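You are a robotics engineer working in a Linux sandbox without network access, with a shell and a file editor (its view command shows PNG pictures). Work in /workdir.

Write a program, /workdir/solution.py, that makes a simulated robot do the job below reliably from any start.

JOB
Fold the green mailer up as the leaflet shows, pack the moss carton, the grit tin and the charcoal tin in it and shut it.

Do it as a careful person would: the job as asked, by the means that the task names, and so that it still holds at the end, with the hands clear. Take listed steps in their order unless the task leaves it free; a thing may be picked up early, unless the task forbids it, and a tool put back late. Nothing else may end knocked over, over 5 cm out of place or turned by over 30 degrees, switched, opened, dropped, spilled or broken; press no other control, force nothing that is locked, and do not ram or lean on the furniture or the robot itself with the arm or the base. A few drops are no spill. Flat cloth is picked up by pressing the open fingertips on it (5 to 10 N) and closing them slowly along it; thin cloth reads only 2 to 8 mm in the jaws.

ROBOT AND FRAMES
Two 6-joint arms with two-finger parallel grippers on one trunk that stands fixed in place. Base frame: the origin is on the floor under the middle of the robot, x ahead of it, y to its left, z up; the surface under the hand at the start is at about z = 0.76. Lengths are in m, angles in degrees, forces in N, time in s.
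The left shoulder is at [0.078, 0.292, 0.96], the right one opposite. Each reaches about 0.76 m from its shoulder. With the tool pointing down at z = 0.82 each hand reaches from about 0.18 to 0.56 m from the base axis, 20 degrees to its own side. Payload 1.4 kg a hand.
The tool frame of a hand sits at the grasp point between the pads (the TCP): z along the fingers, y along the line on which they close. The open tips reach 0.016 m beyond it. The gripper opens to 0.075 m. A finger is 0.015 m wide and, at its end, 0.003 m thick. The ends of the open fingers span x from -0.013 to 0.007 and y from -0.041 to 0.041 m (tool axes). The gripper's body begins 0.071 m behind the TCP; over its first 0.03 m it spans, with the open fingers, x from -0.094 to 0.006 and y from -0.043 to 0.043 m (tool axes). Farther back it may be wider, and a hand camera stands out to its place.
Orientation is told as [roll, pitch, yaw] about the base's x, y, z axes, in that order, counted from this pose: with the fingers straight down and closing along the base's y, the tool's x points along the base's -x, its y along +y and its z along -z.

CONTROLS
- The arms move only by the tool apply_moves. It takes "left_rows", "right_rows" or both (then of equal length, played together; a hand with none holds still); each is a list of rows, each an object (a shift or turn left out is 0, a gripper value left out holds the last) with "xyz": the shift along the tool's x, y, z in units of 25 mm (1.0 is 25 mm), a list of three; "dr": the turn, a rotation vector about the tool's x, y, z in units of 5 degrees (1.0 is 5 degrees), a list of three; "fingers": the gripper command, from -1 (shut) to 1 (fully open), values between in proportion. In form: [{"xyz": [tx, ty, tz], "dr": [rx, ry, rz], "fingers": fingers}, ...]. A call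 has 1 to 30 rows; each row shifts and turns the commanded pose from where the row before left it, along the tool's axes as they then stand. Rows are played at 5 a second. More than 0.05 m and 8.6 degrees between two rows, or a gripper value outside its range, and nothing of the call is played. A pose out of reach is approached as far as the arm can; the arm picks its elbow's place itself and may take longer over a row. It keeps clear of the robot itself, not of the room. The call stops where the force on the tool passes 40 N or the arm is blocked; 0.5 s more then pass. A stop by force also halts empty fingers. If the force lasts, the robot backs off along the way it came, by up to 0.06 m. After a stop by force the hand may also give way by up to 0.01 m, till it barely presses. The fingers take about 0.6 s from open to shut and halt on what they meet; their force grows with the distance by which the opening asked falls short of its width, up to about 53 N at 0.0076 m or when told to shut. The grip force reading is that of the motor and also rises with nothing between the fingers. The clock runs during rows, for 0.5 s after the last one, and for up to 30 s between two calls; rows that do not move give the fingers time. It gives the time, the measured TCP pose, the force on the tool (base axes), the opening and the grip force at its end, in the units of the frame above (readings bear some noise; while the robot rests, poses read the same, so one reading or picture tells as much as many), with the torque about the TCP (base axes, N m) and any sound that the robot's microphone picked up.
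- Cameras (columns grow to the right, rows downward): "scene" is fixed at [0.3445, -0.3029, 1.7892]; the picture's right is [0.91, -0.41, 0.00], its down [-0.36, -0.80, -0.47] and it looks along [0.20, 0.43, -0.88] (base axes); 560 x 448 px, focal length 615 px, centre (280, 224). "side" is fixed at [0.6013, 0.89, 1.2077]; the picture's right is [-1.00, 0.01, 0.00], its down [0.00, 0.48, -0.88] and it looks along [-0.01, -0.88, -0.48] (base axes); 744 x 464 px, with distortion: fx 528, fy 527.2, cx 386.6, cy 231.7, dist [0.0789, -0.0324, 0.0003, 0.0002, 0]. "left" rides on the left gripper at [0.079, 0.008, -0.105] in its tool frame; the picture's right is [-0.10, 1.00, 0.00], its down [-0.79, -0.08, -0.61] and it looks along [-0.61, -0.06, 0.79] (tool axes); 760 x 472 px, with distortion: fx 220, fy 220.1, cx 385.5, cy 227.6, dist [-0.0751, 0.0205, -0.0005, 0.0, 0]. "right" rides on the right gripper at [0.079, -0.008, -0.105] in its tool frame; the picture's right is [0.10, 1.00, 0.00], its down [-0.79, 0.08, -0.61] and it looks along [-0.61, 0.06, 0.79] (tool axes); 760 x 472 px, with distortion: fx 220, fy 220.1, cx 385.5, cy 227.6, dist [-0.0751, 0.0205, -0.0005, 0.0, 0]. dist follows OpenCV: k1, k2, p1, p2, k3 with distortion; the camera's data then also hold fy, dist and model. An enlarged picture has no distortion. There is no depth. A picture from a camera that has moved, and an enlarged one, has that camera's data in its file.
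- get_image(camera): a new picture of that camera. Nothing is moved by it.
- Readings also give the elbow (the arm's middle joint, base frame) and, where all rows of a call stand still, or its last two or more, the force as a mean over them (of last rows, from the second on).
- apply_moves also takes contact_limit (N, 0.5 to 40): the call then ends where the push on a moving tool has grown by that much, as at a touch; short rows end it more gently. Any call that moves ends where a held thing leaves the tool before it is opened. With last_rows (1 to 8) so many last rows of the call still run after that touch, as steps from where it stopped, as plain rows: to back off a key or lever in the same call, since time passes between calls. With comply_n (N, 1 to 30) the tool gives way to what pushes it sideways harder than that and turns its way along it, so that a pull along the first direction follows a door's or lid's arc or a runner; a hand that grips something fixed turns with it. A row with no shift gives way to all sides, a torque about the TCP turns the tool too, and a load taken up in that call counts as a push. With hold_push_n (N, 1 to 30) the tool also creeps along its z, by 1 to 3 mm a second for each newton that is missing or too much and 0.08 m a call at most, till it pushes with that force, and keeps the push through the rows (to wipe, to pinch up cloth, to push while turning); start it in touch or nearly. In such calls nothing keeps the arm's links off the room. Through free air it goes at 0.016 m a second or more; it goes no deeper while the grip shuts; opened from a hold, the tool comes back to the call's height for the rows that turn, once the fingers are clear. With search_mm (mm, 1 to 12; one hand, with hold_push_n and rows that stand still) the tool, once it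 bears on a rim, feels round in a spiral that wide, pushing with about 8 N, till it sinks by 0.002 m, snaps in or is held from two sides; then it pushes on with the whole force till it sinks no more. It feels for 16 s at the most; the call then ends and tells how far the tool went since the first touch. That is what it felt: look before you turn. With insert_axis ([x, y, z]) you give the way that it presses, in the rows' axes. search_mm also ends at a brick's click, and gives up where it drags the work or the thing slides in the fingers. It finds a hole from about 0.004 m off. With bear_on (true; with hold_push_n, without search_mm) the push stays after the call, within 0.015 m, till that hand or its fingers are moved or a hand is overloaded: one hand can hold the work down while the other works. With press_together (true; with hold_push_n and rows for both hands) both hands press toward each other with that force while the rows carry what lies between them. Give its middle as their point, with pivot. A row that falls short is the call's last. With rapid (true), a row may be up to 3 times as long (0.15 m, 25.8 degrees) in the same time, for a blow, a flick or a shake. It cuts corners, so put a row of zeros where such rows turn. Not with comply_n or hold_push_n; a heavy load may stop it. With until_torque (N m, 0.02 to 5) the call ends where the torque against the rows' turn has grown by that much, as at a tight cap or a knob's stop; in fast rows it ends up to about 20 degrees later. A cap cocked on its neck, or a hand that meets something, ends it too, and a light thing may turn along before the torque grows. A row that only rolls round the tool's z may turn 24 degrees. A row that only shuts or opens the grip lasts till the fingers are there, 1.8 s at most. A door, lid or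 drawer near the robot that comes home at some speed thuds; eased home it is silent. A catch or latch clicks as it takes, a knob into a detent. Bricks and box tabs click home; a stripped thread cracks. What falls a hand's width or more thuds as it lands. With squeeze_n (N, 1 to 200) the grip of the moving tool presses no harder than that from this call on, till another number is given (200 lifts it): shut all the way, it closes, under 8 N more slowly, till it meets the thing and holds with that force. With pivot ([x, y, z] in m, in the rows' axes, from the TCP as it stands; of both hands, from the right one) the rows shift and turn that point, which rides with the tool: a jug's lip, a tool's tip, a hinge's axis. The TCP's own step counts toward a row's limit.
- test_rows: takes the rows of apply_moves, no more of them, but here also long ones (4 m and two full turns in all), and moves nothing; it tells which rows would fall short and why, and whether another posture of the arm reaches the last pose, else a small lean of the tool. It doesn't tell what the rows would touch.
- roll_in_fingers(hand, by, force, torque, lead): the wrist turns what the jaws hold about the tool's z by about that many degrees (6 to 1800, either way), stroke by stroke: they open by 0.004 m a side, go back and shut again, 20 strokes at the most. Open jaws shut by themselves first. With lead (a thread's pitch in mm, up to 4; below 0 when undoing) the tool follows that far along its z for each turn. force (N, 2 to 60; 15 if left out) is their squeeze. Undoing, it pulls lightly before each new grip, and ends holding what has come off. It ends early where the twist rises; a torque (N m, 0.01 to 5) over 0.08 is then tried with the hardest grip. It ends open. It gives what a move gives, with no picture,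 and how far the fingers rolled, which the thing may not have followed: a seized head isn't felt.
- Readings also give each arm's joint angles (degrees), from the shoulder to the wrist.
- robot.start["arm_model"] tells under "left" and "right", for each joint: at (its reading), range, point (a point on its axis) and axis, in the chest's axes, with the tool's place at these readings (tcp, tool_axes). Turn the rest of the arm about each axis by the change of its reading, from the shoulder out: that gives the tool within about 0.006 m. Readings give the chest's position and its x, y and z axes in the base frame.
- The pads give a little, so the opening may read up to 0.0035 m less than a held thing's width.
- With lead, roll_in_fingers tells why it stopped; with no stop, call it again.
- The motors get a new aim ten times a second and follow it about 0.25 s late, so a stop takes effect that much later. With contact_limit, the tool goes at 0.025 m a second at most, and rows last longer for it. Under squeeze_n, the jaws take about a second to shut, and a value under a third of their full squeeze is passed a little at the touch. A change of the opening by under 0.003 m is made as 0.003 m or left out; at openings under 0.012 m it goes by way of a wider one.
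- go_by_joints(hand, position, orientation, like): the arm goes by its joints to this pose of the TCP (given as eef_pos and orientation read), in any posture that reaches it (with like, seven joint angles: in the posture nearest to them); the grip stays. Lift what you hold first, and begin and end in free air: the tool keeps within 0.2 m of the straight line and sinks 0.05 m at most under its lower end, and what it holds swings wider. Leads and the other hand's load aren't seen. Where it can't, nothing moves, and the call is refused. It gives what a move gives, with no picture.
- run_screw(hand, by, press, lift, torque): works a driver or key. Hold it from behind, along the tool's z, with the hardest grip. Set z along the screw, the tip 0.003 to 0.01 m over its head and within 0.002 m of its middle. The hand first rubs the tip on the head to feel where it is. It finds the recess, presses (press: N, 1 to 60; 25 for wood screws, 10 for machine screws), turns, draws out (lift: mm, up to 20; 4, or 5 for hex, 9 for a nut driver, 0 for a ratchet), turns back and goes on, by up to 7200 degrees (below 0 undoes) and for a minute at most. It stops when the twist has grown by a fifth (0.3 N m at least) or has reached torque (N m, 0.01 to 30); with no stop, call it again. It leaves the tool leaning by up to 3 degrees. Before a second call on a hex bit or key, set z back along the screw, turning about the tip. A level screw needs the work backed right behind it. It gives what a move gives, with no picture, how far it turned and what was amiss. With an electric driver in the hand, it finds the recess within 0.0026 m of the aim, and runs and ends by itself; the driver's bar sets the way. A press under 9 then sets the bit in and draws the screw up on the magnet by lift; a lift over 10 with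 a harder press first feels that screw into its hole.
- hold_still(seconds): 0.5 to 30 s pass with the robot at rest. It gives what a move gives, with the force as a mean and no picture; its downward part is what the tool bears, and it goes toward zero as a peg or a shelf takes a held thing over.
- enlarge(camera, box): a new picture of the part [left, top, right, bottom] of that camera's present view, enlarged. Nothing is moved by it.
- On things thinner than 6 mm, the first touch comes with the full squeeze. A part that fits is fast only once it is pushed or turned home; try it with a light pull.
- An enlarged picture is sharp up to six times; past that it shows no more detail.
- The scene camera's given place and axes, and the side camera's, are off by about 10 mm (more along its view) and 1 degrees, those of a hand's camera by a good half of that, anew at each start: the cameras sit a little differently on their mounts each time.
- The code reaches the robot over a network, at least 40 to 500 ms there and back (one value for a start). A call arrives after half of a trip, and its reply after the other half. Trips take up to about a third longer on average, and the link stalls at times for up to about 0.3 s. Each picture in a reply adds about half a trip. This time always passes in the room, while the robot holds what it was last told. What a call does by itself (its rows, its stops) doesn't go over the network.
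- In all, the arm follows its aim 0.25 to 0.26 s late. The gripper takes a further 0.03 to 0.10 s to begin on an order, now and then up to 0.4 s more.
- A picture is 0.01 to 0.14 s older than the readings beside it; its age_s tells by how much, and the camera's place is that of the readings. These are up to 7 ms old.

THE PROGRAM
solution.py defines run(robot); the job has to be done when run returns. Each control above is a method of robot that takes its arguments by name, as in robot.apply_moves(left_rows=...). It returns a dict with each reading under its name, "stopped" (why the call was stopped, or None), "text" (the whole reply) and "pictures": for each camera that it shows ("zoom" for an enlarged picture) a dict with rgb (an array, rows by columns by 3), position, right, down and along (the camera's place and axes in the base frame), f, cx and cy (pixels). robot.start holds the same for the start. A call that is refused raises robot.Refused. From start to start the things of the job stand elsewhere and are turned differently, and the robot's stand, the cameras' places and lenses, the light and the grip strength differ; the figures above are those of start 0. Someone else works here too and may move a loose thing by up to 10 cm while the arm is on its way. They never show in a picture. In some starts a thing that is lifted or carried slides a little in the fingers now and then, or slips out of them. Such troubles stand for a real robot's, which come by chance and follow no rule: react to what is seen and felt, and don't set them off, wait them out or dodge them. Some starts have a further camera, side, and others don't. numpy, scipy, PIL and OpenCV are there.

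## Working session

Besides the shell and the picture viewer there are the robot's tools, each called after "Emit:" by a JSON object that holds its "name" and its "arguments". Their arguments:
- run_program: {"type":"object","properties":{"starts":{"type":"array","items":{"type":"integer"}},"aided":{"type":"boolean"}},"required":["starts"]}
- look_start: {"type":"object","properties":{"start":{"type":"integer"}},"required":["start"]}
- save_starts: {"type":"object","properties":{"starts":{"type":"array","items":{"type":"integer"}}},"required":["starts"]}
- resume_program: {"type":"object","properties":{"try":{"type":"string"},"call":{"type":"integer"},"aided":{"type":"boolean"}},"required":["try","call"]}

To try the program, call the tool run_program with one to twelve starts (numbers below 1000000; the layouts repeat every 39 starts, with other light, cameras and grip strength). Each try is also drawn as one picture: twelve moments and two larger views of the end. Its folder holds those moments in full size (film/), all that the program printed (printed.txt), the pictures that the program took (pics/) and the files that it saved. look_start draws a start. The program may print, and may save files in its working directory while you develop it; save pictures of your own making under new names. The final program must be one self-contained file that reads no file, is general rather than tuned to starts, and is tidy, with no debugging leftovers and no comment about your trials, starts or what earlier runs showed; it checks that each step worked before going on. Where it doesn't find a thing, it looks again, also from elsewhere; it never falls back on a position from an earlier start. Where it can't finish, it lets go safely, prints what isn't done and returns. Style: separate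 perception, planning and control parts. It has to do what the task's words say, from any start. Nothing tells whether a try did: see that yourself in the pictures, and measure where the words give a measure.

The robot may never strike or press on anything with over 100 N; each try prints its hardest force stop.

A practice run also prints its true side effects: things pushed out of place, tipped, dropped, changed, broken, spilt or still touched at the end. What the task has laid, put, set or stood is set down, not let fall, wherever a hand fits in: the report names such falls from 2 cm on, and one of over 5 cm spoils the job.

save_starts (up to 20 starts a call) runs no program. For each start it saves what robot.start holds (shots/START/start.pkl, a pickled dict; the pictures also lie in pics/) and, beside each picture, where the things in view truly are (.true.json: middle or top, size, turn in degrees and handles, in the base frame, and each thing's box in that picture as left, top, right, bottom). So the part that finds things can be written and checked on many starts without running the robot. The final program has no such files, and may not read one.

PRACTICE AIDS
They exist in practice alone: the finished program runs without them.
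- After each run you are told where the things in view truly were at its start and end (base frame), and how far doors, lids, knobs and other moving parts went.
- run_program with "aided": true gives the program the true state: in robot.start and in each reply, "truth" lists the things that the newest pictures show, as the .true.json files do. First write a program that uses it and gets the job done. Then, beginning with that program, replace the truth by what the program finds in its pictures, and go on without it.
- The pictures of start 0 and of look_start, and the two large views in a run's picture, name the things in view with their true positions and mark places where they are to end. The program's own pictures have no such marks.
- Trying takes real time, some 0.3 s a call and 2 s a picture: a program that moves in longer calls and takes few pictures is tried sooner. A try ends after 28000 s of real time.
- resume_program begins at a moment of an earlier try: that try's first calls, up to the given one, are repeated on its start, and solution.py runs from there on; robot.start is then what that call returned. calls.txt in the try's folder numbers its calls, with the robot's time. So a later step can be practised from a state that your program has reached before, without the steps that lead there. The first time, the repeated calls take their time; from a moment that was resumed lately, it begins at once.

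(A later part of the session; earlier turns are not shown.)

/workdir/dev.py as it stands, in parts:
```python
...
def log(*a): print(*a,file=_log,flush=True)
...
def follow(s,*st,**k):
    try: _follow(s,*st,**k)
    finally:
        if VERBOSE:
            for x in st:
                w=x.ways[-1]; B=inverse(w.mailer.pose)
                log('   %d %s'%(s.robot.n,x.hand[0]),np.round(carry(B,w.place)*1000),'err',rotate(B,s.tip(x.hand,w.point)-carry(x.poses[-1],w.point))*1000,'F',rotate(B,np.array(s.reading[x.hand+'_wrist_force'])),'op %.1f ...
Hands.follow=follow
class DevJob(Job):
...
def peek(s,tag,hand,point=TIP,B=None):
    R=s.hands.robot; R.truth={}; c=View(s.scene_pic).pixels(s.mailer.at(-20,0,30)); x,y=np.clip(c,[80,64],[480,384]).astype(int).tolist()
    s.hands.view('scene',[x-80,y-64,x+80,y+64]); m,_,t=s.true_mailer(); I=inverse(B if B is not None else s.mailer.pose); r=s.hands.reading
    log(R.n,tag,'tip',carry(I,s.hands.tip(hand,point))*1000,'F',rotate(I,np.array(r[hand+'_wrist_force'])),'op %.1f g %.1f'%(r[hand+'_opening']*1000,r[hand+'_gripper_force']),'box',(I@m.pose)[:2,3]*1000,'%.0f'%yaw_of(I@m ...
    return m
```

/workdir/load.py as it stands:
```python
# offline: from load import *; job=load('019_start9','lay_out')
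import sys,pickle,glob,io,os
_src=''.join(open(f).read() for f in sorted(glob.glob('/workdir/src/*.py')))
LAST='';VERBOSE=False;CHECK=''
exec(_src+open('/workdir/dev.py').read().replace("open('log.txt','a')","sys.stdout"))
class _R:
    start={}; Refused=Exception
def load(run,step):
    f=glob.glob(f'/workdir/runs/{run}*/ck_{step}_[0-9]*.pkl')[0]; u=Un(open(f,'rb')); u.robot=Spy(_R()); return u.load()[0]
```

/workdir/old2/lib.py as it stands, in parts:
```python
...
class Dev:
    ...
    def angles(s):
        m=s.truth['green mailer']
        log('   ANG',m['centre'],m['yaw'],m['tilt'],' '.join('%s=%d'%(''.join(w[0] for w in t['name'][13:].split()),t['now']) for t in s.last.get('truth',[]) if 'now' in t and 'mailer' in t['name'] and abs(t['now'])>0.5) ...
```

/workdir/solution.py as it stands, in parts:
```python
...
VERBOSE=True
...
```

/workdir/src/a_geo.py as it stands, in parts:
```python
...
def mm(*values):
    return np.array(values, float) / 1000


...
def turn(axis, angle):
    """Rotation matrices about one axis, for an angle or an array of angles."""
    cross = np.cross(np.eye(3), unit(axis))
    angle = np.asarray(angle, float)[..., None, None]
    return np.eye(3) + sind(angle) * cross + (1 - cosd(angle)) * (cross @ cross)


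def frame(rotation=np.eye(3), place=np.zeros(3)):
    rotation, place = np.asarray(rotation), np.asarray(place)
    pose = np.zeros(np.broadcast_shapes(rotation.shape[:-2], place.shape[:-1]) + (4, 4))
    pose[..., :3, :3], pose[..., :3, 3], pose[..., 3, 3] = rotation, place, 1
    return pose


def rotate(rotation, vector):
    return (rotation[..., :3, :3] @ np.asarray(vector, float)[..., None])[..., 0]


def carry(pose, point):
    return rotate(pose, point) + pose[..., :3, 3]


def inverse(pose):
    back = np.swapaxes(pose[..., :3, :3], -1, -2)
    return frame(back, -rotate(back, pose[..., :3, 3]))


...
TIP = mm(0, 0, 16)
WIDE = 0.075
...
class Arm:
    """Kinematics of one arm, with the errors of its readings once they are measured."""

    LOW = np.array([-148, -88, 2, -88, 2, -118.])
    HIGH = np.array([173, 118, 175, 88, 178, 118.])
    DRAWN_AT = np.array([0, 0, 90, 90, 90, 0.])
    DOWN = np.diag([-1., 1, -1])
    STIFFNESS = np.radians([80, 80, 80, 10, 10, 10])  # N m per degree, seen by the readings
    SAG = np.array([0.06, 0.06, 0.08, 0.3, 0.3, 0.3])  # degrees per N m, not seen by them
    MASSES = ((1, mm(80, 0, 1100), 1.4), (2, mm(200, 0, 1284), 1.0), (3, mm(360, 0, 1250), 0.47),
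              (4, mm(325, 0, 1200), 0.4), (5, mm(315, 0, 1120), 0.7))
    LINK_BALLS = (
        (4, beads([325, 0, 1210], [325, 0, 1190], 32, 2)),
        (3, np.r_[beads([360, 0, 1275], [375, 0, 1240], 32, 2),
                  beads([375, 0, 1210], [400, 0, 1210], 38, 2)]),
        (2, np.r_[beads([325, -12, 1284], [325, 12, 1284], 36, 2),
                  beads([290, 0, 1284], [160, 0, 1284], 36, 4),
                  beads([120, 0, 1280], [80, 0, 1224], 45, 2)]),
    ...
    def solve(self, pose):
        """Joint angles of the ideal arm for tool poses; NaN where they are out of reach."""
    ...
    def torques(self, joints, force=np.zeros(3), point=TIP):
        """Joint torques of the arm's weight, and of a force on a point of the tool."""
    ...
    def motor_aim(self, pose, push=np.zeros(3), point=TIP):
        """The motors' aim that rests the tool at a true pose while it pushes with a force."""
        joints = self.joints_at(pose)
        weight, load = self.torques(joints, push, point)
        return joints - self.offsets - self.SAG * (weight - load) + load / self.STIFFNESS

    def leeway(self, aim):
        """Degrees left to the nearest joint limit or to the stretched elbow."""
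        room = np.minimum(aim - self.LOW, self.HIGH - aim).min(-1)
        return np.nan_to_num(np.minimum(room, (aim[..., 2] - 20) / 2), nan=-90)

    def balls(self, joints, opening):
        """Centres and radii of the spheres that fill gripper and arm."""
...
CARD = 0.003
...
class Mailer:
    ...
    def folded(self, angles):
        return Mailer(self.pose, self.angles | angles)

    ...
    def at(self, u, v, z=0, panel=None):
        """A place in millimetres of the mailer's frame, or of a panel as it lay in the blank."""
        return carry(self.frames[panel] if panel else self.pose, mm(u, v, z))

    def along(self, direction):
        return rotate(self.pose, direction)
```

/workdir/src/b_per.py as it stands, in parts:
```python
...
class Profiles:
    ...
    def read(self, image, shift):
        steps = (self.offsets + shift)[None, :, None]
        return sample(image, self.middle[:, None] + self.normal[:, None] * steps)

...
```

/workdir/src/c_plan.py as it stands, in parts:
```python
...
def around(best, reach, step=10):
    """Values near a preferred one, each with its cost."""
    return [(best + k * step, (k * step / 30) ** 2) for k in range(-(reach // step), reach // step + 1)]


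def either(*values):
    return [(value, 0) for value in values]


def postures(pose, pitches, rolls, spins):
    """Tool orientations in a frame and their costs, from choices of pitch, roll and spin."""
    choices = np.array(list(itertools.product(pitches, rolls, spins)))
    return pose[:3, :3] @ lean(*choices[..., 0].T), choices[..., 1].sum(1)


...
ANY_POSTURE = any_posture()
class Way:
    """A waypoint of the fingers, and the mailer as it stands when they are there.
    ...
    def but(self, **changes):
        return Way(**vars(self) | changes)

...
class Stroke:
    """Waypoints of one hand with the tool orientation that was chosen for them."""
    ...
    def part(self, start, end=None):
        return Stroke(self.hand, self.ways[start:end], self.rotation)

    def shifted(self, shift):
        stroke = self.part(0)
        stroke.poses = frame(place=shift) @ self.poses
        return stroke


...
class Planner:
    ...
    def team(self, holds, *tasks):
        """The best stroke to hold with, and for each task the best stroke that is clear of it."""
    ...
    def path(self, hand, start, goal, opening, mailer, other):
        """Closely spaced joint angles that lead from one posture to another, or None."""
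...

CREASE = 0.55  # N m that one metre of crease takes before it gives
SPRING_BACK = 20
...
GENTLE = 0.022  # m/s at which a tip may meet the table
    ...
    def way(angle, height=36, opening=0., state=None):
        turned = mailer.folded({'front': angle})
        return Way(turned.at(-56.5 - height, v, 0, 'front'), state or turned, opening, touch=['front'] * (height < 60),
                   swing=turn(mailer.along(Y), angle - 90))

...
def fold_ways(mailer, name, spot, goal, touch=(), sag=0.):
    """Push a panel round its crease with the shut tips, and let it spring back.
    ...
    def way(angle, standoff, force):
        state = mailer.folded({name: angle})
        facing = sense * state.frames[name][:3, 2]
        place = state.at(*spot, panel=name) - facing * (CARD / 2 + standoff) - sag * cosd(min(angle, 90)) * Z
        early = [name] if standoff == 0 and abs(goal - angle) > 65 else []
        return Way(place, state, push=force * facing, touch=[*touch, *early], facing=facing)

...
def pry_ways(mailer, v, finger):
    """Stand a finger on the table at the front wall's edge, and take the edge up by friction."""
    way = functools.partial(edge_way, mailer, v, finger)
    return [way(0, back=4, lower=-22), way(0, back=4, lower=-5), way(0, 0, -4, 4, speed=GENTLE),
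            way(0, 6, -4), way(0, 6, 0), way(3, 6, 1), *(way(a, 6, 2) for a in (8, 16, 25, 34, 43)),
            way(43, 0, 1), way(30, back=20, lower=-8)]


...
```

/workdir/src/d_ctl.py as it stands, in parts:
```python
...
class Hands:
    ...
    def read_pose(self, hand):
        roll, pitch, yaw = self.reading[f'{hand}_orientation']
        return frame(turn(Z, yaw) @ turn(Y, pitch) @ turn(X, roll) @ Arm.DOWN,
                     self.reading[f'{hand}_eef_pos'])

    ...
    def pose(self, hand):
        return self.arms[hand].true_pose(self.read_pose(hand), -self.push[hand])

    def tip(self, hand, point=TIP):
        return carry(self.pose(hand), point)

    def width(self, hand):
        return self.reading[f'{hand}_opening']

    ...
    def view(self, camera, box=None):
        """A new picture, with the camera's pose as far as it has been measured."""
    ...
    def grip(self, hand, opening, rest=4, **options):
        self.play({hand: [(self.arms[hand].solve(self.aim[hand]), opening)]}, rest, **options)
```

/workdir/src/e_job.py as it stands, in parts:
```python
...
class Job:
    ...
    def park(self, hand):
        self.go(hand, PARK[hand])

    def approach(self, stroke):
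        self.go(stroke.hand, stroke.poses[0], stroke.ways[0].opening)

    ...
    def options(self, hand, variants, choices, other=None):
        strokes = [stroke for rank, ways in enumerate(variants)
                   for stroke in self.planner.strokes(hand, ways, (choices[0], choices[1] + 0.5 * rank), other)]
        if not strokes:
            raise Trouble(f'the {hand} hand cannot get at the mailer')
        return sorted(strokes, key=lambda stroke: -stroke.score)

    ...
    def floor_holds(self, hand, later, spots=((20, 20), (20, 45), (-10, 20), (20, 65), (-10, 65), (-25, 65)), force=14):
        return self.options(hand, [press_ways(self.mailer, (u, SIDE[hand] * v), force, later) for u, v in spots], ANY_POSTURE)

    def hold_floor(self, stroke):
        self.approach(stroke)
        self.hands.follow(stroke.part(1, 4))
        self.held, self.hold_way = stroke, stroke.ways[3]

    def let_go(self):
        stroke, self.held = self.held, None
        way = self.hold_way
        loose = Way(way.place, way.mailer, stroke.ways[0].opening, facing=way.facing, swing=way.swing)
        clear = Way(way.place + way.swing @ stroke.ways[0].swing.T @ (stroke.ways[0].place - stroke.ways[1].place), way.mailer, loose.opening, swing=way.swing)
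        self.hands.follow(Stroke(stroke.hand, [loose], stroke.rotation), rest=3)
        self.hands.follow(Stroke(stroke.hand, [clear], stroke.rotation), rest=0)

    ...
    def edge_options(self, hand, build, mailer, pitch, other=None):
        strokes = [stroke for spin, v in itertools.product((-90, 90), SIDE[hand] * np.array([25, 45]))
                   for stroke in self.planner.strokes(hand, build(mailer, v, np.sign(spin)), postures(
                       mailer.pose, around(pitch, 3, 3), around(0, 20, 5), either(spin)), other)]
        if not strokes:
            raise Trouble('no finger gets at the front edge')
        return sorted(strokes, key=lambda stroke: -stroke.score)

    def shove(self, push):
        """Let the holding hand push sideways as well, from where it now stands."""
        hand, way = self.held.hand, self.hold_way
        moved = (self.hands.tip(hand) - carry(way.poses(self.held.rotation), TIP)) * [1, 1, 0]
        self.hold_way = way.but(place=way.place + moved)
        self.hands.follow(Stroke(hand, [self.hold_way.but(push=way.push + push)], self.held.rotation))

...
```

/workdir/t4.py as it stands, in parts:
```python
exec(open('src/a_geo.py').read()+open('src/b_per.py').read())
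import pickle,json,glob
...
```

Emit:
{"name": "resume_program", "arguments": {"try": "022_start22", "call": 36, "aided": true}}

```text
start 22: the program ran to its end; ended at 146 s after 47 calls; force stops 0; side effects: refill is still touched; picture: runs/025_start22/film.png
truly, at the start (base frame, m): green mailer middle [0.377, 0.072, 0.721], turned -94.0 degrees; moss carton middle [0.384, -0.323, 0.736], turned 15.0 degrees; green mailer inside top [0.381, 0.072, 0.723], turned -94.0 degrees; grit tin middle [0.359, -0.245, 0.735], turned 23.0 degrees; charcoal tin middle [0.409, -0.401, 0.736], turned 22.0 degrees; green mailer right front ear middle [0.281, -0.036, 0.721], turned to -0.0 degrees (shut 90.0, open 0.0); green mailer front wall middle [0.288, 0.079, 0.721], turned to 0.0 degrees (shut 90.0, open 0.0); goods tray middle [0.384, -0.323, 0.725], turned 18.0 degrees; green mailer right outer wall middle [0.368, -0.054, 0.721], turned to -0.0 degrees (shut 90.0, open 0.0); green mailer right wall top middle [0.365, -0.089, 0.721], turned to 0.0 degrees (shut 90.0, open 0.0); green mailer right inner wall middle [0.362, -0.124, 0.721], turned to 0.0 degrees (shut 90.0, open 0.0); green mailer right back ear middle [0.456, -0.049, 0.721], turned to 0.0 degrees (shut 90.0, open 0.0); green mailer left front ear middle [0.298, 0.193, 0.721], turned to -0.0 degrees (shut 90.0, open 0.0); green mailer back wall middle [0.466, 0.065, 0.721], turned to -0.0 degrees (shut 90.0, open 0.0); green mailer left outer wall middle [0.386, 0.198, 0.721], turned to -0.0 degrees (shut 90.0, open 0.0); green mailer left wall top middle [0.389, 0.234, 0.721], turned to 0.0 degrees (shut 90.0, open 0.0)
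truly, at the end (base frame, m): green mailer middle [0.376, 0.07, 0.721], turned -95.0 degrees; moss carton middle [0.384, -0.323, 0.736], turned 15.0 degrees; green mailer inside top [0.38, 0.07, 0.723], turned -95.0 degrees; grit tin middle [0.359, -0.245, 0.735], turned 23.0 degrees; charcoal tin middle [0.409, -0.401, 0.736], turned 22.0 degrees; green mailer front wall middle [0.287, 0.077, 0.722], turned to 0.3 degrees (shut 90.0, open 0.0); green mailer left front ear middle [0.298, 0.192, 0.722], turned to 0.0 degrees (shut 90.0, open 0.0); green mailer back wall middle [0.465, 0.063, 0.722], turned to 0.1 degrees (shut 90.0, open 0.0); green mailer right outer wall middle [0.366, -0.055, 0.722], turned to 0.4 degrees (shut 90.0, open 0.0); green mailer right back ear middle [0.454, -0.051, 0.722], turned to 0.0 degrees (shut 90.0, open 0.0); green mailer right front ear middle [0.279, -0.037, 0.722], turned to 0.0 degrees (shut 90.0, open 0.0); green mailer right wall top middle [0.363, -0.091, 0.722], turned to -0.0 degrees (shut 90.0, open 0.0); green mailer left outer wall middle [0.386, 0.196, 0.722], turned to 0.2 degrees (shut 90.0, open 0.0); green mailer left wall top middle [0.389, 0.232, 0.722], turned to -0.1 degrees (shut 90.0, open 0.0); green mailer right inner wall middle [0.36, -0.126, 0.722], turned to -0.0 degrees (shut 90.0, open 0.0); green mailer left back ear middle [0.472, 0.178, 0.722], turned to 0.1 degrees (shut 90.0, open 0.0)
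truly, parts that move: green mailer right front ear turns from 90 (shut) to 0 (open) degrees: -0 at the start, -0 to -0 on the way, 0 at the end; green mailer front wall turns from 90 (shut) to 0 (open) degrees: 0 at the start, 0 to 6.4 on the way, 0.3 at the end; green mailer right outer wall turns from 90 (shut) to 0 (open) degrees: -0 at the start, -0 to 0.6 on the way, 0.4 at the end; green mailer right wall top turns from 90 (shut) to 0 (open) degrees: 0 at the start, -0.1 to 0 on the way, -0 at the end; green mailer right inner wall turns from 90 (shut) to 0 (open) degrees: 0 at the start, 0 to 0 on the way, -0 at the end; green mailer right back ear turns from 90 (shut) to 0 (open) degrees: 0 at the start, 0 to 0 on the way, 0 at the end; green mailer left front ear turns from 90 (shut) to 0 (open) degrees: -0 at the start, -0 to -0 on the way, 0 at the end; green mailer back wall turns from 90 (shut) to 0 (open) degrees: -0 at the start, -0 to 0.1 on the way, 0.1 at the end
```

```bash
cd /workdir && ./pr
```

```text
runs/025_start22
== exp3 36 72s
work [ 1.8 -1.9 -9.7]
44 pulled tip [-127.8 46.4 1.7] F [-0.7 0.2 5.8] op 54.8 g 0.1 box [-8. -0.6] -0 
46 3-4 tip [-128.4 47.2 1.5] F [-5.1 -0.5 2.9] op 55.3 g 2.3 box [-8. -0.6] -0 
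48 4-7 tip [-128.9 47.6 6.6] F [-5.4 1. -2.3] op 55.3 g 3.1 box [-8. -0.6] -0 FR=5
53 end tip [-133.4 47.3 20.5] F [-1.7 0.3 -0.3] op 54.8 g 0.0 box [-8. -0.6] -0 
work [ 1.8 -1.9 -9.7]
58 pulled tip [-127.3 47.4 1.7] F [1.1 0.8 6.4] op 54.8 g 0.0 box [-7. -0.5] -0 
60 3-7 tip [-127.6 49.6 7.2] F [-5.7 -0.5 -1.3] op 55.3 g 3.5 box [-7. -0.5] -0 FR=6
65 end tip [-132.2 48.3 20.7] F [ 0. -0.4 -0.7] op 54.8 g 0.1 box [-7. -0.5] -0 
work [ 1.8 -1. -9.8]
70 pulled tip [-127.8 46.3 1. ] F [-0.7 0.4 4.3] op 54.8 g 0.0 box [-8. -0.6] -0 
72 3-4 tip [-128.4 47.5 0.9] F [-5.5 0.4 3.9] op 55.3 g 2.3 box [-8. -0.6] -0 
74 4-5 tip [-128.7 47.7 0.7] F [-4.7 0. 0.3] op 55.3 g 3.0 box [-8. -0.6] -0 
76 5-6 tip [-128.6 48. 2. ] F [-5.5 0.4 -1.6] op 55.3 g 3.4 box [-8. -0.6] -1 FR=2
78 6-7 tip [-128.4 47.9 7.3] F [-5.4 0.2 -1.4] op 55.3 g 2.8 box [-8. -0.6] -1 FR=6
83 end tip [-134. 47. 20.5] F [-0.4 -0. -1.1] op 54.8 g 0.1 box [-8. -0.6] -1 
```

```bash
cd /workdir && export OMP_NUM_THREADS=1 && python3 - <<'EOF'
p='src/a_geo.py'; s=open(p).read()
s=s.replace('''    MASSES =''','''    FRICTION = np.array([0.1, 0.3, 0.15, 0.15, 0.18, 0.2])  # degrees by which joints stick
    MASSES =''')
s=s.replace('''    def leeway(self''','''    def exerted(self, aim, joints, point=TIP):
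        """The force with which a point of the tool pushes, by how far the joints trail their aim."""
        levers = np.stack([self.torques(joints, axis, point)[1] for axis in np.eye(3)], 1)
        return np.linalg.lstsq(levers / (self.STIFFNESS * self.FRICTION)[:, None],
                               (aim - joints) / self.FRICTION, rcond=None)[0]

    def leeway(self''')
open(p,'w').write(s)
p='src/d_ctl.py'; s=open(p).read()
s=s.replace('''    def width(self''','''    def force(self, hand, point=TIP):
        arm = self.arms[hand]
        return arm.exerted(arm.solve(self.aim[hand]), arm.solve(self.read_pose(hand)), point)

    def width(self''')
open(p,'w').write(s)
p='src/c_plan.py'; s=open(p).read()
s=s.replace('CREASE = 0.55','CREASE = 0.9')
s=s.replace('''way(0, 6, -4), way(0, 6, 0), way(3, 6, 1), *(way(a, 6, 2) for a in (8, 16, 25, 34, 43)),
            way(43, 0, 1)''','''way(0, 10, -4), way(0, 10, 0), way(8, 10, 1.5), *(way(a, 10, 2.6) for a in (16, 24, 32, 40, 48)),
            way(48, 0, 1)''')
open(p,'w').write(s)
p='dev.py'; s=open(p).read()
s=s.replace("""'F',rotate(I,np.array(r[hand+'_wrist_force'])),""","""'P',rotate(I,s.hands.force(hand,point)),""")
s=s.replace("""'F',rotate(B,np.array(s.reading[x.hand+'_wrist_force'])),""","""'P',rotate(B,s.force(x.hand,w.point)),""")
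open(p,'w').write(s)
EOF
cat > exp.py <<'EOF'

def exp3(s):
    global VERBOSE; VERBOSE=False
    H=s.hands; hand='left'
    tasks=[s.edge_options(hand,wedge_ways,s.mailer.folded({'front':25}),22),s.edge_options(hand,pry_ways,s.mailer,11)]
    hold=s.planner.team(s.floor_holds('right',[s.mailer.folded({'front':110})],[(u,v) for u in (8,22) for v in (0,20,40)],22),*tasks)[0]
    s.park(hand); s.hold_floor(hold)
    st=s.edge_options(hand,pry_ways,s.mailer,11,H.balls('right'))[0]; log('work',st.rotation[:,2]*10)
    s.approach(st); H.follow(st.part(0,3)); edge=st.ways[3]; pt=edge.point
    for pull in (12,7): s.shove(-pull*s.mailer.along(X))
    peek(s,'pulled',hand,pt)
    gap=(H.tip(hand,pt)-edge.place)*[1,1,0]
    for a in range(3,len(st.ways)):
        H.follow(st.part(a,a+1).shifted(gap)); m=peek(s,'%d'%st.ways[a].mailer.angles['front'],hand,pt)
        if a==7: H.view('left',[235,130,535,330])
    s.shove(0*X); s.mailer=peek(s,'end',hand,pt)
    st=s.edge_options(hand,wedge_ways,s.mailer,22,H.balls('right'))[0]; s.approach(st)
    for a in range(len(st.ways)):
        H.follow(st.part(a,a+1)); m=peek(s,'%d'%st.ways[a].mailer.angles['front'],hand,pt)
DevJob.exp3=exp3; DevJob.STEPS=['lay_out','exp3']
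EOF
./mk exp3 022_start22 lay_out
```

```text
runs/022_start22/ck_lay_out_36.pkl
```

Emit:
{"name": "resume_program", "arguments": {"try": "022_start22", "call": 36, "aided": true}}

```text
start 22: the program ran to its end; ended at 132 s after 39 calls; force stops 1, the hardest at 40 N; side effects: refill is still touched; picture: runs/026_start22/film.png
truly, at the start (base frame, m): green mailer middle [0.377, 0.072, 0.721], turned -94.0 degrees; moss carton middle [0.384, -0.323, 0.736], turned 15.0 degrees; green mailer inside top [0.381, 0.072, 0.723], turned -94.0 degrees; grit tin middle [0.359, -0.245, 0.735], turned 23.0 degrees; charcoal tin middle [0.409, -0.401, 0.736], turned 22.0 degrees; green mailer right front ear middle [0.281, -0.036, 0.721], turned to -0.0 degrees (shut 90.0, open 0.0); green mailer front wall middle [0.288, 0.079, 0.721], turned to 0.0 degrees (shut 90.0, open 0.0); goods tray middle [0.384, -0.323, 0.725], turned 18.0 degrees; green mailer right outer wall middle [0.368, -0.054, 0.721], turned to -0.0 degrees (shut 90.0, open 0.0); green mailer right wall top middle [0.365, -0.089, 0.721], turned to 0.0 degrees (shut 90.0, open 0.0); green mailer right inner wall middle [0.362, -0.124, 0.721], turned to 0.0 degrees (shut 90.0, open 0.0); green mailer right back ear middle [0.456, -0.049, 0.721], turned to 0.0 degrees (shut 90.0, open 0.0); green mailer left front ear middle [0.298, 0.193, 0.721], turned to -0.0 degrees (shut 90.0, open 0.0); green mailer back wall middle [0.466, 0.065, 0.721], turned to -0.0 degrees (shut 90.0, open 0.0); green mailer left outer wall middle [0.386, 0.198, 0.721], turned to -0.0 degrees (shut 90.0, open 0.0); green mailer left wall top middle [0.389, 0.234, 0.721], turned to 0.0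 degrees (shut 90.0, open 0.0)
truly, at the end (base frame, m): green mailer middle [0.392, 0.071, 0.721], turned -95.0 degrees; moss carton middle [0.384, -0.323, 0.736], turned 15.0 degrees; green mailer inside top [0.396, 0.07, 0.723], turned -95.0 degrees; grit tin middle [0.359, -0.245, 0.735], turned 23.0 degrees; charcoal tin middle [0.409, -0.401, 0.736], turned 22.0 degrees; green mailer front wall middle [0.303, 0.079, 0.722], turned to 0.0 degrees (shut 90.0, open 0.0); green mailer left front ear middle [0.315, 0.193, 0.722], turned to 0.0 degrees (shut 90.0, open 0.0); green mailer back wall middle [0.481, 0.063, 0.722], turned to 0.1 degrees (shut 90.0, open 0.0); green mailer right outer wall middle [0.38, -0.055, 0.722], turned to 0.7 degrees (shut 90.0, open 0.0); green mailer right back ear middle [0.469, -0.052, 0.722], turned to 0.0 degrees (shut 90.0, open 0.0); green mailer right front ear middle [0.294, -0.036, 0.722], turned to 0.0 degrees (shut 90.0, open 0.0); green mailer right wall top middle [0.377, -0.09, 0.722], turned to -0.1 degrees (shut 90.0, open 0.0); green mailer left outer wall middle [0.403, 0.196, 0.722], turned to 0.3 degrees (shut 90.0, open 0.0); green mailer left wall top middle [0.406, 0.232, 0.722], turned to -0.1 degrees (shut 90.0, open 0.0); green mailer left back ear middle [0.489, 0.177, 0.722], turned to 0.1 degrees (shut 90.0, open 0.0); green mailer right inner wall middle [0.374, -0.126, 0.723], turned to -0.0 degrees (shut 90.0, open 0.0)
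truly, parts that move: green mailer right front ear turns from 90 (shut) to 0 (open) degrees: -0 at the start, -0 to -0 on the way, 0 at the end; green mailer front wall turns from 90 (shut) to 0 (open) degrees: 0 at the start, 0 to 12.1 on the way, 0 at the end; green mailer right outer wall turns from 90 (shut) to 0 (open) degrees: -0 at the start, -0 to 0.8 on the way, 0.7 at the end; green mailer right wall top turns from 90 (shut) to 0 (open) degrees: 0 at the start, -0.1 to 0 on the way, -0.1 at the end; green mailer right inner wall turns from 90 (shut) to 0 (open) degrees: 0 at the start, 0 to 0 on the way, -0 at the end; green mailer right back ear turns from 90 (shut) to 0 (open) degrees: 0 at the start, 0 to 0 on the way, 0 at the end; green mailer left front ear turns from 90 (shut) to 0 (open) degrees: -0 at the start, -0 to -0 on the way, 0 at the end; green mailer back wall turns from 90 (shut) to 0 (open) degrees: -0 at the start, -0 to 0.1 on the way, 0.1 at the end
```

```bash
cd /workdir && ./pr
```

```text
runs/026_start22
== exp3 36 72s
work [ 1.8 -1.9 -9.7]
44 pulled tip [-127.9 46.8 1.6] P [ 0.5 -0.2 -5.8] op 54.8 g 0.0 box [-8. -0.6] -0 
46 0 tip [-128.9 48.2 0.8] P [10.4 -0.3 -5.3] op 55.5 g 4.2 box [-8. -0.6] -0 
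48 0 tip [-129.2 48.4 0.8] P [10.2 -0.4 -0.6] op 55.8 g 5.3 box [-8. -0.6] -1 
50 8 tip [-129.3 48.7 6.4] P [ 9.7 -0.1 3.5] op 55.5 g 4.9 box [-8. -0.6] -1 FR=5
52 16 tip [-126.7 49.8 14.9] P [ 9.4 -0.2 4.6] op 55.5 g 4.2 box [-7. -0.5] -1 FR=12
54 24 tip [-46.5 22.1 57. ] P [ 2.5 -0. -3.4] op 54.8 g 0.1 box [-7. -0.5] -1 
57 32 tip [-48.6 27.3 56.5] P [-0.3 0.3 1.1] op 54.8 g 0.0 box [-7. -0.5] -1 
59 40 tip [-48.6 30.8 59.5] P [-0.6 0.1 1.1] op 54.8 g 0.0 box [-7. -0.5] -1 
61 48 tip [-50. 34.2 61.7] P [-0. -0.1 0.1] op 54.8 g 0.2 box [-7.1 0.5] -1 
63 48 tip [-98.8 45.5 51.1] P [-0. -0.2 -0.3] op 54.8 g 0.1 box [-7.1 0.5] -1 
65 30 tip [-139.5 47.4 40.2] P [ 0.1 -0.2 -0.8] op 54.8 g 0.1 box [-7.1 0.5] -1 
67 end tip [-139.6 47.4 40.2] P [ 0.1 -0.2 -0.8] op 54.8 g 0.0 box [-7.1 0.5] -1 
71 0 tip [-79.6 44.6 33. ] P [ 0.1 -0. 0.2] op 54.8 g 0.1 box [0. 0.] -0 
 TXT 72 stopped in row 4 (left hand): the force on the tool passed its limit at 40 N (the readings are from after the stop); the commanded pose is now the measured one
FAILED Bump('stopped in row 4 (left hand): the force on the tool passed its limit at 40 N (the readings are from after the stop); the commanded pose is now the measured one') ['exp3', 'follow', 'follow', 'play']
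75 131s LOOK [399. 77.] -5 tilt 0 ?LI,TU,li,lw,rw
```

```bash
cd /workdir && export OMP_NUM_THREADS=1 && sed -i 's/^CREASE = 0.9/CREASE = 1.3/' src/c_plan.py && cat > exp.py <<'EOF'

def pinch_ways(m,v,finger):
    far=TIP-finger*0.035*Y; touch=['floor','front','table']
    def way(a,z=0,push=16,shift=0,op=0.,speed=.05):
        sw=turn(m.along(Y),a); pt=far+finger*shift*Y/1000
        return Way(m.at(-51.5,v,3+z)+sw@m.along(mm(-shift,0,0)),m.folded({'front':a}),op,-push*Z,touch,swing=sw,point=pt,speed=speed)
    W=[way(0,25,0,op=WIDE),way(0,5,0,op=WIDE),way(0,0,2,36,WIDE,GENTLE),way(0,0,26,14,WIDE)]
    return W+[way(a,0,24,-min(a,14),WIDE) for a in (4,10,16,22,27,32)]
def planB(s):
    m=s.mailer
    return s.options('left',[pinch_ways(m,v,-1) for v in (45,)],postures(m.pose,either(2.5),around(0,10,5),either(-90)))[0]
def exp3(s):
    global VERBOSE; VERBOSE=False
    H=s.hands; hand='left'; pt=TIP-.033*Y
    work=planB(s); s.approach(work); log('work',work.rotation[:,2]*10)
    H.follow(work.part(0,4)); peek(s,'B landed','left',pt)
    H.grip('left',0,6,squeeze_n=12); peek(s,'B shut','left',pt)
    for i in range(4,10):
        H.follow(Stroke('left',[work.ways[i].but(opening=0)],work.rotation)); m=peek(s,'B%d'%work.ways[i].mailer.angles['front'],'left',pt)
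        if m.angles['front']<work.ways[i].mailer.angles['front']-10: break
    w=work.ways[i].but(push=0*Z)
    H.follow(Stroke('left',[w,w.but(place=w.place+.03*Z)],work.rotation),squeeze_n=200); s.mailer=peek(s,'B end','left',pt)
    hold=s.planner.team(s.floor_holds('right',[s.mailer.folded({'front':110})],[(u,v) for u in (-10,8) for v in (0,20,40)],22),s.edge_options(hand,wedge_ways,s.mailer,22))[0]
    s.park(hand); s.hold_floor(hold); log('hold',carry(inverse(s.mailer.pose),hold.ways[2].place)*1000)
    st=s.edge_options(hand,wedge_ways,s.mailer,22,H.balls('right'))[0]; s.approach(st); pt=st.ways[0].point
    for a in range(len(st.ways)):
        H.follow(st.part(a,a+1)); m=peek(s,'%d'%st.ways[a].mailer.angles['front'],hand,pt)
DevJob.exp3=exp3; DevJob.STEPS=['lay_out','exp3']
EOF
cat > /tmp/a.py <<'EOF'
import sys; sys.path.insert(0,'/workdir')
from load import *
exec(open('/workdir/exp.py').read())
s=load('022_start22','lay_out')
b=planB(s); a=s.arms['left']; print(b.margin)
for p,w in zip(b.poses,b.ways): print(np.round(carry(inverse(s.mailer.pose),carry(p,TIP-.033*Y))*1000),a.motor_aim(p,w.push,w.point))
EOF
python3 /tmp/a.py && ./mk exp3 022_start22 lay_out; python3 -c "
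import pickle;s=pickle.load(open('shots/22/start.pkl','rb'));print([(j['range']) for j in s['arm_model']['left']['joints']] if 'joints' in s['arm_model']['left'] else s['arm_model']['left'])"
```

```text
0.014110472447122133
[-119.   45.   25.] [ 41.8  31.4 119.1  28.8  91.3 -49.8]
[-119.   45.    5.] [ 41.8  34.8 119.7  24.9  91.3 -49.8]
[-119.   45.    2.] [ 41.8  35.8 120.   24.   90.9 -49.7]
[-119.   45.    1.] [ 41.8  41.7 123.   23.8  83.2 -49.5]
[-119.   45.    5.] [ 40.5  43.3 118.9  29.5  81.  -51.2]
[-119.   45.   11.] [ 38.7  46.4 112.3  35.7  78.8 -53.9]
[-118.   45.   18.] [ 37.   50.2 105.1  41.5  77.  -56.8]
[-116.   45.   25.] [ 35.5  54.6  97.3  46.9  75.8 -59.7]
[-114.   45.   31.] [ 34.3  58.6  90.3  51.6  74.9 -62.2]
[-111.   45.   36.] [ 33.3  63.1  82.8  56.3  74.1 -64.7]
runs/022_start22/ck_lay_out_36.pkl
{'at': [49.14, 27.11, 0.0, 73.76, 78.79, 90.22, 48.95], 'range': [[-148.0, 173.0], [-88.0, 118.0], [0.0, 0.0], [2.0, 175.0], [-88.0, 88.0], [2.0, 178.0], [-118.0, 118.0]], 'point': [[0.06, 0.3, -0.0409], [0.0731, 0.2849, 0.0], [0.0731, 0.2849, 0.0], [0.1518, 0.1939, 0.235], [0.3166, 0.0033, 0.2477], [0.3427, -0.0269, 0.1739], [0.3171, 0.0029, 0.1384]], 'axis': [[0.0, 0.0, -1.0], [0.7563, 0.6542, 0.0], [0.0, 0.0, 0.0], [0.7563, 0.6542, 0.0], [0.7563, 0.6542, 0.0], [0.6542, -0.7563, 0.0059], [-0.0067, 0.0019, 1.0]], 'slides': [False, False, False, False, False, False, False], 'tcp': [0.274, 0.0028, 0.0071], 'tool_axes': [[-1.0, 0.0034, -0.0068], [0.0034, 1.0, -0.0019], [0.0067, -0.0019, -1.0]]}
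```

```bash
cd /workdir && python3 - <<'EOF'
s=open('exp.py').read()
s=s.replace("""    H.grip('left',0,6,squeeze_n=12); peek""","""    try: H.grip('left',0,6,squeeze_n=12)
    except Bump: H.follow(Stroke('left',[work.ways[3].but(opening=0)],work.rotation))
    peek""")
open('exp.py','w').write(s)
EOF
./mk exp3 022_start22 lay_out
```

```text
runs/022_start22/ck_lay_out_36.pkl
```

Emit:
{"name": "resume_program", "arguments": {"try": "022_start22", "call": 36, "aided": true}}

```text
start 22: the program ran to its end; ended at 138 s after 47 calls; force stops 0; side effects: refill is still touched; refill front is still touched; picture: runs/027_start22/film.png
truly, at the start (base frame, m): green mailer middle [0.377, 0.072, 0.721], turned -94.0 degrees; moss carton middle [0.384, -0.323, 0.736], turned 15.0 degrees; green mailer inside top [0.381, 0.072, 0.723], turned -94.0 degrees; grit tin middle [0.359, -0.245, 0.735], turned 23.0 degrees; charcoal tin middle [0.409, -0.401, 0.736], turned 22.0 degrees; green mailer right front ear middle [0.281, -0.036, 0.721], turned to -0.0 degrees (shut 90.0, open 0.0); green mailer front wall middle [0.288, 0.079, 0.721], turned to 0.0 degrees (shut 90.0, open 0.0); goods tray middle [0.384, -0.323, 0.725], turned 18.0 degrees; green mailer right outer wall middle [0.368, -0.054, 0.721], turned to -0.0 degrees (shut 90.0, open 0.0); green mailer right wall top middle [0.365, -0.089, 0.721], turned to 0.0 degrees (shut 90.0, open 0.0); green mailer right inner wall middle [0.362, -0.124, 0.721], turned to 0.0 degrees (shut 90.0, open 0.0); green mailer right back ear middle [0.456, -0.049, 0.721], turned to 0.0 degrees (shut 90.0, open 0.0); green mailer left front ear middle [0.298, 0.193, 0.721], turned to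 -0.0 degrees (shut 90.0, open 0.0); green mailer back wall middle [0.466, 0.065, 0.721], turned to -0.0 degrees (shut 90.0, open 0.0); green mailer left outer wall middle [0.386, 0.198, 0.721], turned to -0.0 degrees (shut 90.0, open 0.0); green mailer left wall top middle [0.389, 0.234, 0.721], turned to 0.0 degrees (shut 90.0, open 0.0)
truly, at the end (base frame, m): green mailer middle [0.398, 0.07, 0.721], turned -94.0 degrees; moss carton middle [0.384, -0.323, 0.736], turned 15.0 degrees; green mailer inside top [0.402, 0.069, 0.723], turned -94.0 degrees; grit tin middle [0.359, -0.245, 0.735], turned 23.0 degrees; charcoal tin middle [0.409, -0.401, 0.736], turned 22.0 degrees; green mailer front wall middle [0.329, 0.075, 0.751], turned to 66.4 degrees (shut 90.0, open 0.0); green mailer left front ear middle [0.338, 0.19, 0.75], turned to 0.0 degrees (shut 90.0, open 0.0); green mailer back wall middle [0.487, 0.063, 0.721], turned to 0.0 degrees (shut 90.0, open 0.0); green mailer right outer wall middle [0.389, -0.056, 0.722], turned to 0.1 degrees (shut 90.0, open 0.0); green mailer left outer wall middle [0.407, 0.195, 0.722], turned to 0.3 degrees (shut 90.0, open 0.0); green mailer right front ear middle [0.321, -0.04, 0.75], turned to 0.0 degrees (shut 90.0, open 0.0); green mailer right back ear middle [0.477, -0.051, 0.722], turned to 0.0 degrees (shut 90.0, open 0.0); green mailer left wall top middle [0.41, 0.231, 0.722], turned to 0.0 degrees (shut 90.0, open 0.0); green mailer right wall top middle [0.386, -0.092, 0.722], turned to -0.1 degrees (shut 90.0, open 0.0); green mailer left back ear middle [0.494, 0.178, 0.722], turned to 0.1 degrees (shut 90.0, open 0.0); green mailer left inner wall middle [0.413, 0.266, 0.722], turned to -0.0 degrees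 (shut 90.0, open 0.0)
truly, parts that move: green mailer right front ear turns from 90 (shut) to 0 (open) degrees: -0 at the start, -0 to -0 on the way, 0 at the end; green mailer front wall turns from 90 (shut) to 0 (open) degrees: 0 at the start, 0 to 120.1 on the way, 66.4 at the end; green mailer right outer wall turns from 90 (shut) to 0 (open) degrees: -0 at the start, -0 to 0.2 on the way, 0.1 at the end; green mailer right wall top turns from 90 (shut) to 0 (open) degrees: 0 at the start, -0.1 to 0 on the way, -0.1 at the end; green mailer right inner wall turns from 90 (shut) to 0 (open) degrees: 0 at the start, 0 to 0 on the way, -0 at the end; green mailer right back ear turns from 90 (shut) to 0 (open) degrees: 0 at the start, 0 to 0 on the way, 0 at the end; green mailer left front ear turns from 90 (shut) to 0 (open) degrees: -0 at the start, -0 to -0 on the way, 0 at the end; green mailer back wall turns from 90 (shut) to 0 (open) degrees: -0 at the start, -0.2 to -0 on the way, 0 at the end
```

```bash
cd /workdir && ./pr
```

```text
runs/027_start22
== exp3 36 72s
work [ 0.4 -0. -10. ]
39 B landed tip [-123.7 46. 0.9] P [ -6.4 -0.5 -23.8] op 74.5 g 0.1 box [0. 0.] -0 
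41 B shut tip [-123.4 46. 0.7] P [ -6.5 -0.5 -23.7] op 67.5 g 13.5 box [-2. -0.1] -0 
43 B4 tip [-121.7 45.9 5. ] P [ -7.7 -0.8 -21. ] op 67.5 g 12.9 box [-2. -0.1] -0 FR=4
45 B10 tip [-120.9 46. 12.1] P [ -7.4 -1.2 -18.7] op 67.3 g 11.7 box [-2. -0.1] -0 FR=10
47 B16 tip [-120. 46.2 19.5] P [ -7.2 -1.1 -19. ] op 67.0 g 9.5 box [-2. -0.1] -0 FR=16
49 B22 tip [-118.1 45.7 26.8] P [ -6.9 -0.8 -20.1] op 66.5 g 8.2 box [-2. -0.1] -0 FR=23
51 B27 tip [-116.5 45.7 32.9] P [ -6.6 -0.6 -20.6] op 65.0 g 8.9 box [-2. -0.1] -0 FR=28
53 B32 tip [-107. 44.9 30.7] P [ -6.2 -0.5 -19.5] op 38.0 g 0.0 box [-2. -0.1] -0 FR=8
55 B end tip [-112.9 44.6 63.7] P [ 1.4 -0.1 2.1] op 74.7 g 0.1 box [-2. -0.1] -0 FR=8
hold [-10. 0. 3.]
61 8 tip [-132.1 45.6 23.3] P [ 0.5 -1.5 -2.1] op 54.8 g 0.1 box [0. 0.] -0 FR=8
63 8 tip [-132.8 44.8 3.2] P [ 0.9 -1.4 -1.9] op 54.5 g 0.0 box [0. 0.] -0 FR=8
65 8 tip [-116.7 44.6 2.4] P [ 7.4 -2.6 -5.7] op 55.3 g 2.1 box [1. 0.1] -0 FR=8
67 12 tip [-116.7 44.7 4.9] P [ 5.9 -1.3 -2.6] op 55.3 g 2.7 box [1. 0.1] -0 FR=10
69 20 tip [-114.8 44.3 13.9] P [ 5.3 -0.8 0. ] op 55.3 g 3.3 box [1. 0.1] -0 FR=18
71 34 tip [-109.5 44.4 26.4] P [4.1 0.6 1.9] op 55.0 g 2.1 box [1. 0.1] -0 FR=30
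73 48 tip [-101.9 44.4 36.9] P [4.2 0.4 1.6] op 55.0 g 2.0 box [1. 0.1] -0 FR=42
75 62 tip [-94.2 44.5 44.4] P [4.6 0.2 0.7] op 55.0 g 2.4 box [1. 0.1] -0 FR=51
77 76 tip [-71.5 44. 52.4] P [ 5.1 -1.8 -2.8] op 55.0 g 2.1 box [1. 0.1] -0 FR=74
79 90 tip [-49.2 43.5 52. ] P [ 3.7 -0.4 -1.7] op 55.0 g 1.4 box [1. 0.1] -0 FR=99
81 105 tip [-31.6 43.7 46.7] P [ 3.1 0.2 -1.1] op 55.0 g 1.4 box [1. 0.1] -0 FR=120
83 84 tip [-79. 45.6 51. ] P [ 0.8 -1.5 -2.7] op 54.8 g 0.3 box [1. 0.1] -0 FR=66
```

```bash
cd /workdir && export OMP_NUM_THREADS=1 && cp exp.py old2/exp3.py && sed -i 's/^CREASE = 1.3/CREASE = 1.0/' src/c_plan.py && cat > exp.py <<'EOF'

def push_way(m,name,spot,a,f):
    st=m.folded({name:a}); fa=st.frames[name][:3,2]
    return Way(st.at(*spot,panel=name)-fa*CARD/2,st,push=f*fa,facing=fa,touch=[name],speed=.06)
def plan4(s):
    m=s.mailer.folded({'front':55})
    works=s.options('left',[fold_ways(m,'front',(-108,v),160) for v in (55,)],ANY_POSTURE)
    return s.planner.team(s.floor_holds('right',[m.folded({'front':160})],[(35,30),(35,50)],18),works)
def exp4(s):
    global VERBOSE; VERBOSE=False
    H=s.hands; s.mailer=s.mailer.folded({'front':66})
    s.go('left',frame(place=[-.03,0,.03])@H.pose('left')); s.mailer=peek(s,'free','left'); H.robot.hold_still(seconds=4); s.mailer=peek(s,'later','left')
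    s.park('left'); s.let_go(); hold,work=plan4(s); s.hold_floor(hold); log('work',work.rotation[:,2]*10)
    s.mailer=peek(s,'start','left'); m=s.mailer; s.approach(work)
    def go(a,f): H.follow(Stroke('left',[push_way(m,'front',(-108,55),a,f)],work.rotation)); return peek(s,'%d'%a,'left')
    for a,f in ((55,0),(70,1),(85,2),(100,3),(115,3.5),(100,2),(85,1),(70,0),(40,0),(90,2),(120,3.5)): go(a,f)
    H.robot.hold_still(seconds=10); peek(s,'held','left')
    for a,f in ((85,0),(45,0),(100,2),(125,3),(145,3),(110,0),(55,0),(110,2),(140,3),(165,3),(120,0),(65,0)): go(a,f)
DevJob.exp4=exp4; DevJob.STEPS=['exp3','exp4']
EOF
cat > /tmp/a.py <<'EOF'
import sys; sys.path.insert(0,'/workdir')
from load import *
exec(open('/workdir/exp.py').read())
s=load('027_start22','exp3'); h,w=plan4(s); print(h.margin,w.margin,w.rotation[:,2])
EOF
python3 /tmp/a.py && ./mk exp4 027_start22 exp3; tail -2 runs/027_start22/calls.txt
```

```text
0.0087444320312501 0.0008092507954296806 [ 0.3  0.  -1. ]
runs/027_start22/ck_exp3_83.pkl
82 137.5 s apply_moves
83 137.6 s enlarge
```

Emit:
{"name": "resume_program", "arguments": {"try": "027_start22", "call": 83, "aided": true}}

```text
start 22: the program ran to its end; ended at 216 s after 59 calls; force stops 0; side effects: refill is still touched; picture: runs/028_start22/film.png
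truly, at the start (base frame, m): green mailer middle [0.377, 0.072, 0.721], turned -94.0 degrees; moss carton middle [0.384, -0.323, 0.736], turned 15.0 degrees; green mailer inside top [0.381, 0.072, 0.723], turned -94.0 degrees; grit tin middle [0.359, -0.245, 0.735], turned 23.0 degrees; charcoal tin middle [0.409, -0.401, 0.736], turned 22.0 degrees; green mailer right front ear middle [0.281, -0.036, 0.721], turned to -0.0 degrees (shut 90.0, open 0.0); green mailer front wall middle [0.288, 0.079, 0.721], turned to 0.0 degrees (shut 90.0, open 0.0); goods tray middle [0.384, -0.323, 0.725], turned 18.0 degrees; green mailer right outer wall middle [0.368, -0.054, 0.721], turned to -0.0 degrees (shut 90.0, open 0.0); green mailer right wall top middle [0.365, -0.089, 0.721], turned to 0.0 degrees (shut 90.0, open 0.0); green mailer right inner wall middle [0.362, -0.124, 0.721], turned to 0.0 degrees (shut 90.0, open 0.0); green mailer right back ear middle [0.456, -0.049, 0.721], turned to 0.0 degrees (shut 90.0, open 0.0); green mailer left front ear middle [0.298, 0.193, 0.721], turned to -0.0 degrees (shut 90.0, open 0.0); green mailer back wall middle [0.466, 0.065, 0.721], turned to -0.0 degrees (shut 90.0, open 0.0); green mailer left outer wall middle [0.386, 0.198, 0.721], turned to -0.0 degrees (shut 90.0, open 0.0); green mailer left wall top middle [0.389, 0.234, 0.721], turned to 0.0 degrees (shut 90.0, open 0.0)
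truly, at the end (base frame, m): green mailer middle [0.398, 0.071, 0.721], turned -95.0 degrees; moss carton middle [0.384, -0.323, 0.736], turned 15.0 degrees; green mailer inside top [0.402, 0.07, 0.723], turned -95.0 degrees; grit tin middle [0.359, -0.245, 0.735], turned 23.0 degrees; charcoal tin middle [0.409, -0.401, 0.736], turned 22.0 degrees; green mailer back wall middle [0.487, 0.063, 0.721], turned to 0.0 degrees (shut 90.0, open 0.0); green mailer front wall middle [0.337, 0.075, 0.753], turned to 82.3 degrees (shut 90.0, open 0.0); green mailer left front ear middle [0.342, 0.19, 0.752], turned to -10.3 degrees (shut 90.0, open 0.0); green mailer right back ear middle [0.476, -0.051, 0.722], turned to 0.0 degrees (shut 90.0, open 0.0); green mailer right outer wall middle [0.388, -0.055, 0.722], turned to 0.1 degrees (shut 90.0, open 0.0); green mailer right front ear middle [0.324, -0.039, 0.752], turned to -10.3 degrees (shut 90.0, open 0.0); green mailer left outer wall middle [0.408, 0.196, 0.722], turned to 0.1 degrees (shut 90.0, open 0.0); green mailer right wall top middle [0.385, -0.091, 0.722], turned to -0.1 degrees (shut 90.0, open 0.0); green mailer lid middle [0.574, 0.057, 0.722], turned to -0.0 degrees (shut 90.0, open 0.0); green mailer left wall top middle [0.411, 0.232, 0.722], turned to -0.0 degrees (shut 90.0, open 0.0); green mailer right lid wing middle [0.566, -0.049, 0.722], turned to 0.0 degrees (shut 90.0, open 0.0)
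truly, parts that move: green mailer right front ear turns from 90 (shut) to 0 (open) degrees: -0 at the start, -27.5 to -0 on the way, -10.3 at the end; green mailer front wall turns from 90 (shut) to 0 (open) degrees: 0 at the start, 0 to 147 on the way, 82.3 at the end; green mailer right outer wall turns from 90 (shut) to 0 (open) degrees: -0 at the start, -0 to 0.2 on the way, 0.1 at the end; green mailer right wall top turns from 90 (shut) to 0 (open) degrees: 0 at the start, -0.1 to 0 on the way, -0.1 at the end; green mailer right inner wall turns from 90 (shut) to 0 (open) degrees: 0 at the start, -0.1 to 0 on the way, -0.1 at the end; green mailer right back ear turns from 90 (shut) to 0 (open) degrees: 0 at the start, 0 to 0 on the way, 0 at the end; green mailer left front ear turns from 90 (shut) to 0 (open) degrees: -0 at the start, -27.5 to -0 on the way, -10.3 at the end; green mailer back wall turns from 90 (shut) to 0 (open) degrees: -0 at the start, -0.2 to -0 on the way, 0 at the end
```

```bash
cd /workdir && ./pr | sed 's/op .* box/box/'
```

```text
runs/028_start22
== exp4 83 138s
85 free tip [-81.9 44.2 89.4] P [ 0.1 -0.5 -0.8] box [1. 0.1] -0 FR=62
87 later tip [-82.9 44.1 89.4] P [ 0.1 -0.5 -0.8] box [0. 0.] -0 FR=62
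work [ 2.6 0. -9.7]
93 start tip [-122.6 286.3 282.9] P [0.1 0.1 1.7] box [0. 0.] -0 FR=62
96 55 tip [-93.7 55.9 38.9] P [-0.1 0.2 1.5] box [0. 0.] -0 FR=63
98 70 tip [-79.2 54.6 48.3] P [ 0.9 -0.1 0.2] box [0. 0.] -0 FR=76
100 85 tip [-63.2 54.4 53.8] P [0.8 0.6 2.5] box [0. 0.] -0 FR=90
102 100 tip [-49.2 54.7 53.5] P [1.6 0.5 2.2] box [0. 0.] -0 FR=103
104 115 tip [-36.5 55.1 51.3] P [1.6 0.7 2.2] box [0. 0.] -0 FR=116
106 100 tip [-46. 54.7 54.6] P [ 1.1 0.2 -0.5] box [0. 0.] -0 FR=106
108 85 tip [-62.3 54.1 54.3] P [0.3 0.3 0.3] box [0. 0.] -0 FR=91
110 70 tip [-81.9 54.9 47.1] P [ 0.3 0.2 -0.4] box [0. 0.] -0 FR=74
112 40 tip [-99.3 54.9 31.3] P [ 0.4 -0.3 -1.7] box [0. 0.] -0 FR=64
114 90 tip [-59.2 54.3 54.3] P [1. 0.5 1.9] box [0. 0.] -0 FR=94
116 120 tip [-34.5 54.9 48. ] P [2. 0.8 1.1] box [0. 0.] -0 FR=120
118 held tip [-34.5 54.9 48. ] P [2. 0.8 1.1] box [-0.1 1. ] -0 FR=120
120 85 tip [-70.7 55.3 50.8] P [0. 0.6 1.2] box [-0.1 1. ] -0 FR=84
122 45 tip [-98.6 56.2 33.3] P [-0.1 0.3 0.7] box [-0.1 1. ] -0 FR=70
124 100 tip [-53.6 54.6 53. ] P [1.5 0.5 1.3] box [-0.1 1. ] -1 FR=99
126 125 tip [-31.8 54.7 45.3] P [ 2.1 0.4 -0.2] box [-0.1 1. ] -1 FR=123
128 145 tip [-21.5 54.9 37.1] P [ 3.1 -0.6 -4.9] box [-0.1 1. ] -1 FR=137 lfe=-4 rfe=-4
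130 110 tip [-49.2 54.9 49.1] P [ 0.7 0.2 -0.6] box [-0.1 1. ] -1 FR=104
132 55 tip [-91.9 55.7 38.4] P [0. 0.1 0.1] box [-0.1 1. ] -1 FR=76
134 110 tip [-45.7 55.3 50.7] P [1.3 0.5 1.8] box [-0.1 1. ] -1 FR=107
136 140 tip [-22.7 55. 37.4] P [1.3 0.7 1. ] box [-0.1 1. ] -1 FR=136 lfe=-2 rfe=-2
138 165 tip [-15.6 54.7 29.4] P [ 4.5 -2.1 -12.9] box [-0.1 1. ] -1 FR=147 lfe=-28 rfe=-28
140 120 tip [-40. 55.2 46.3] P [ 0.6 0.2 -0.2] box [-0.1 1. ] -1 FR=115 lfe=-10 rfe=-10
142 65 tip [-85.1 56.1 44.3] P [ 0.3 -0.2 -0.8] box [-0.1 1. ] -1 FR=82 lfe=-10 rfe=-10
```

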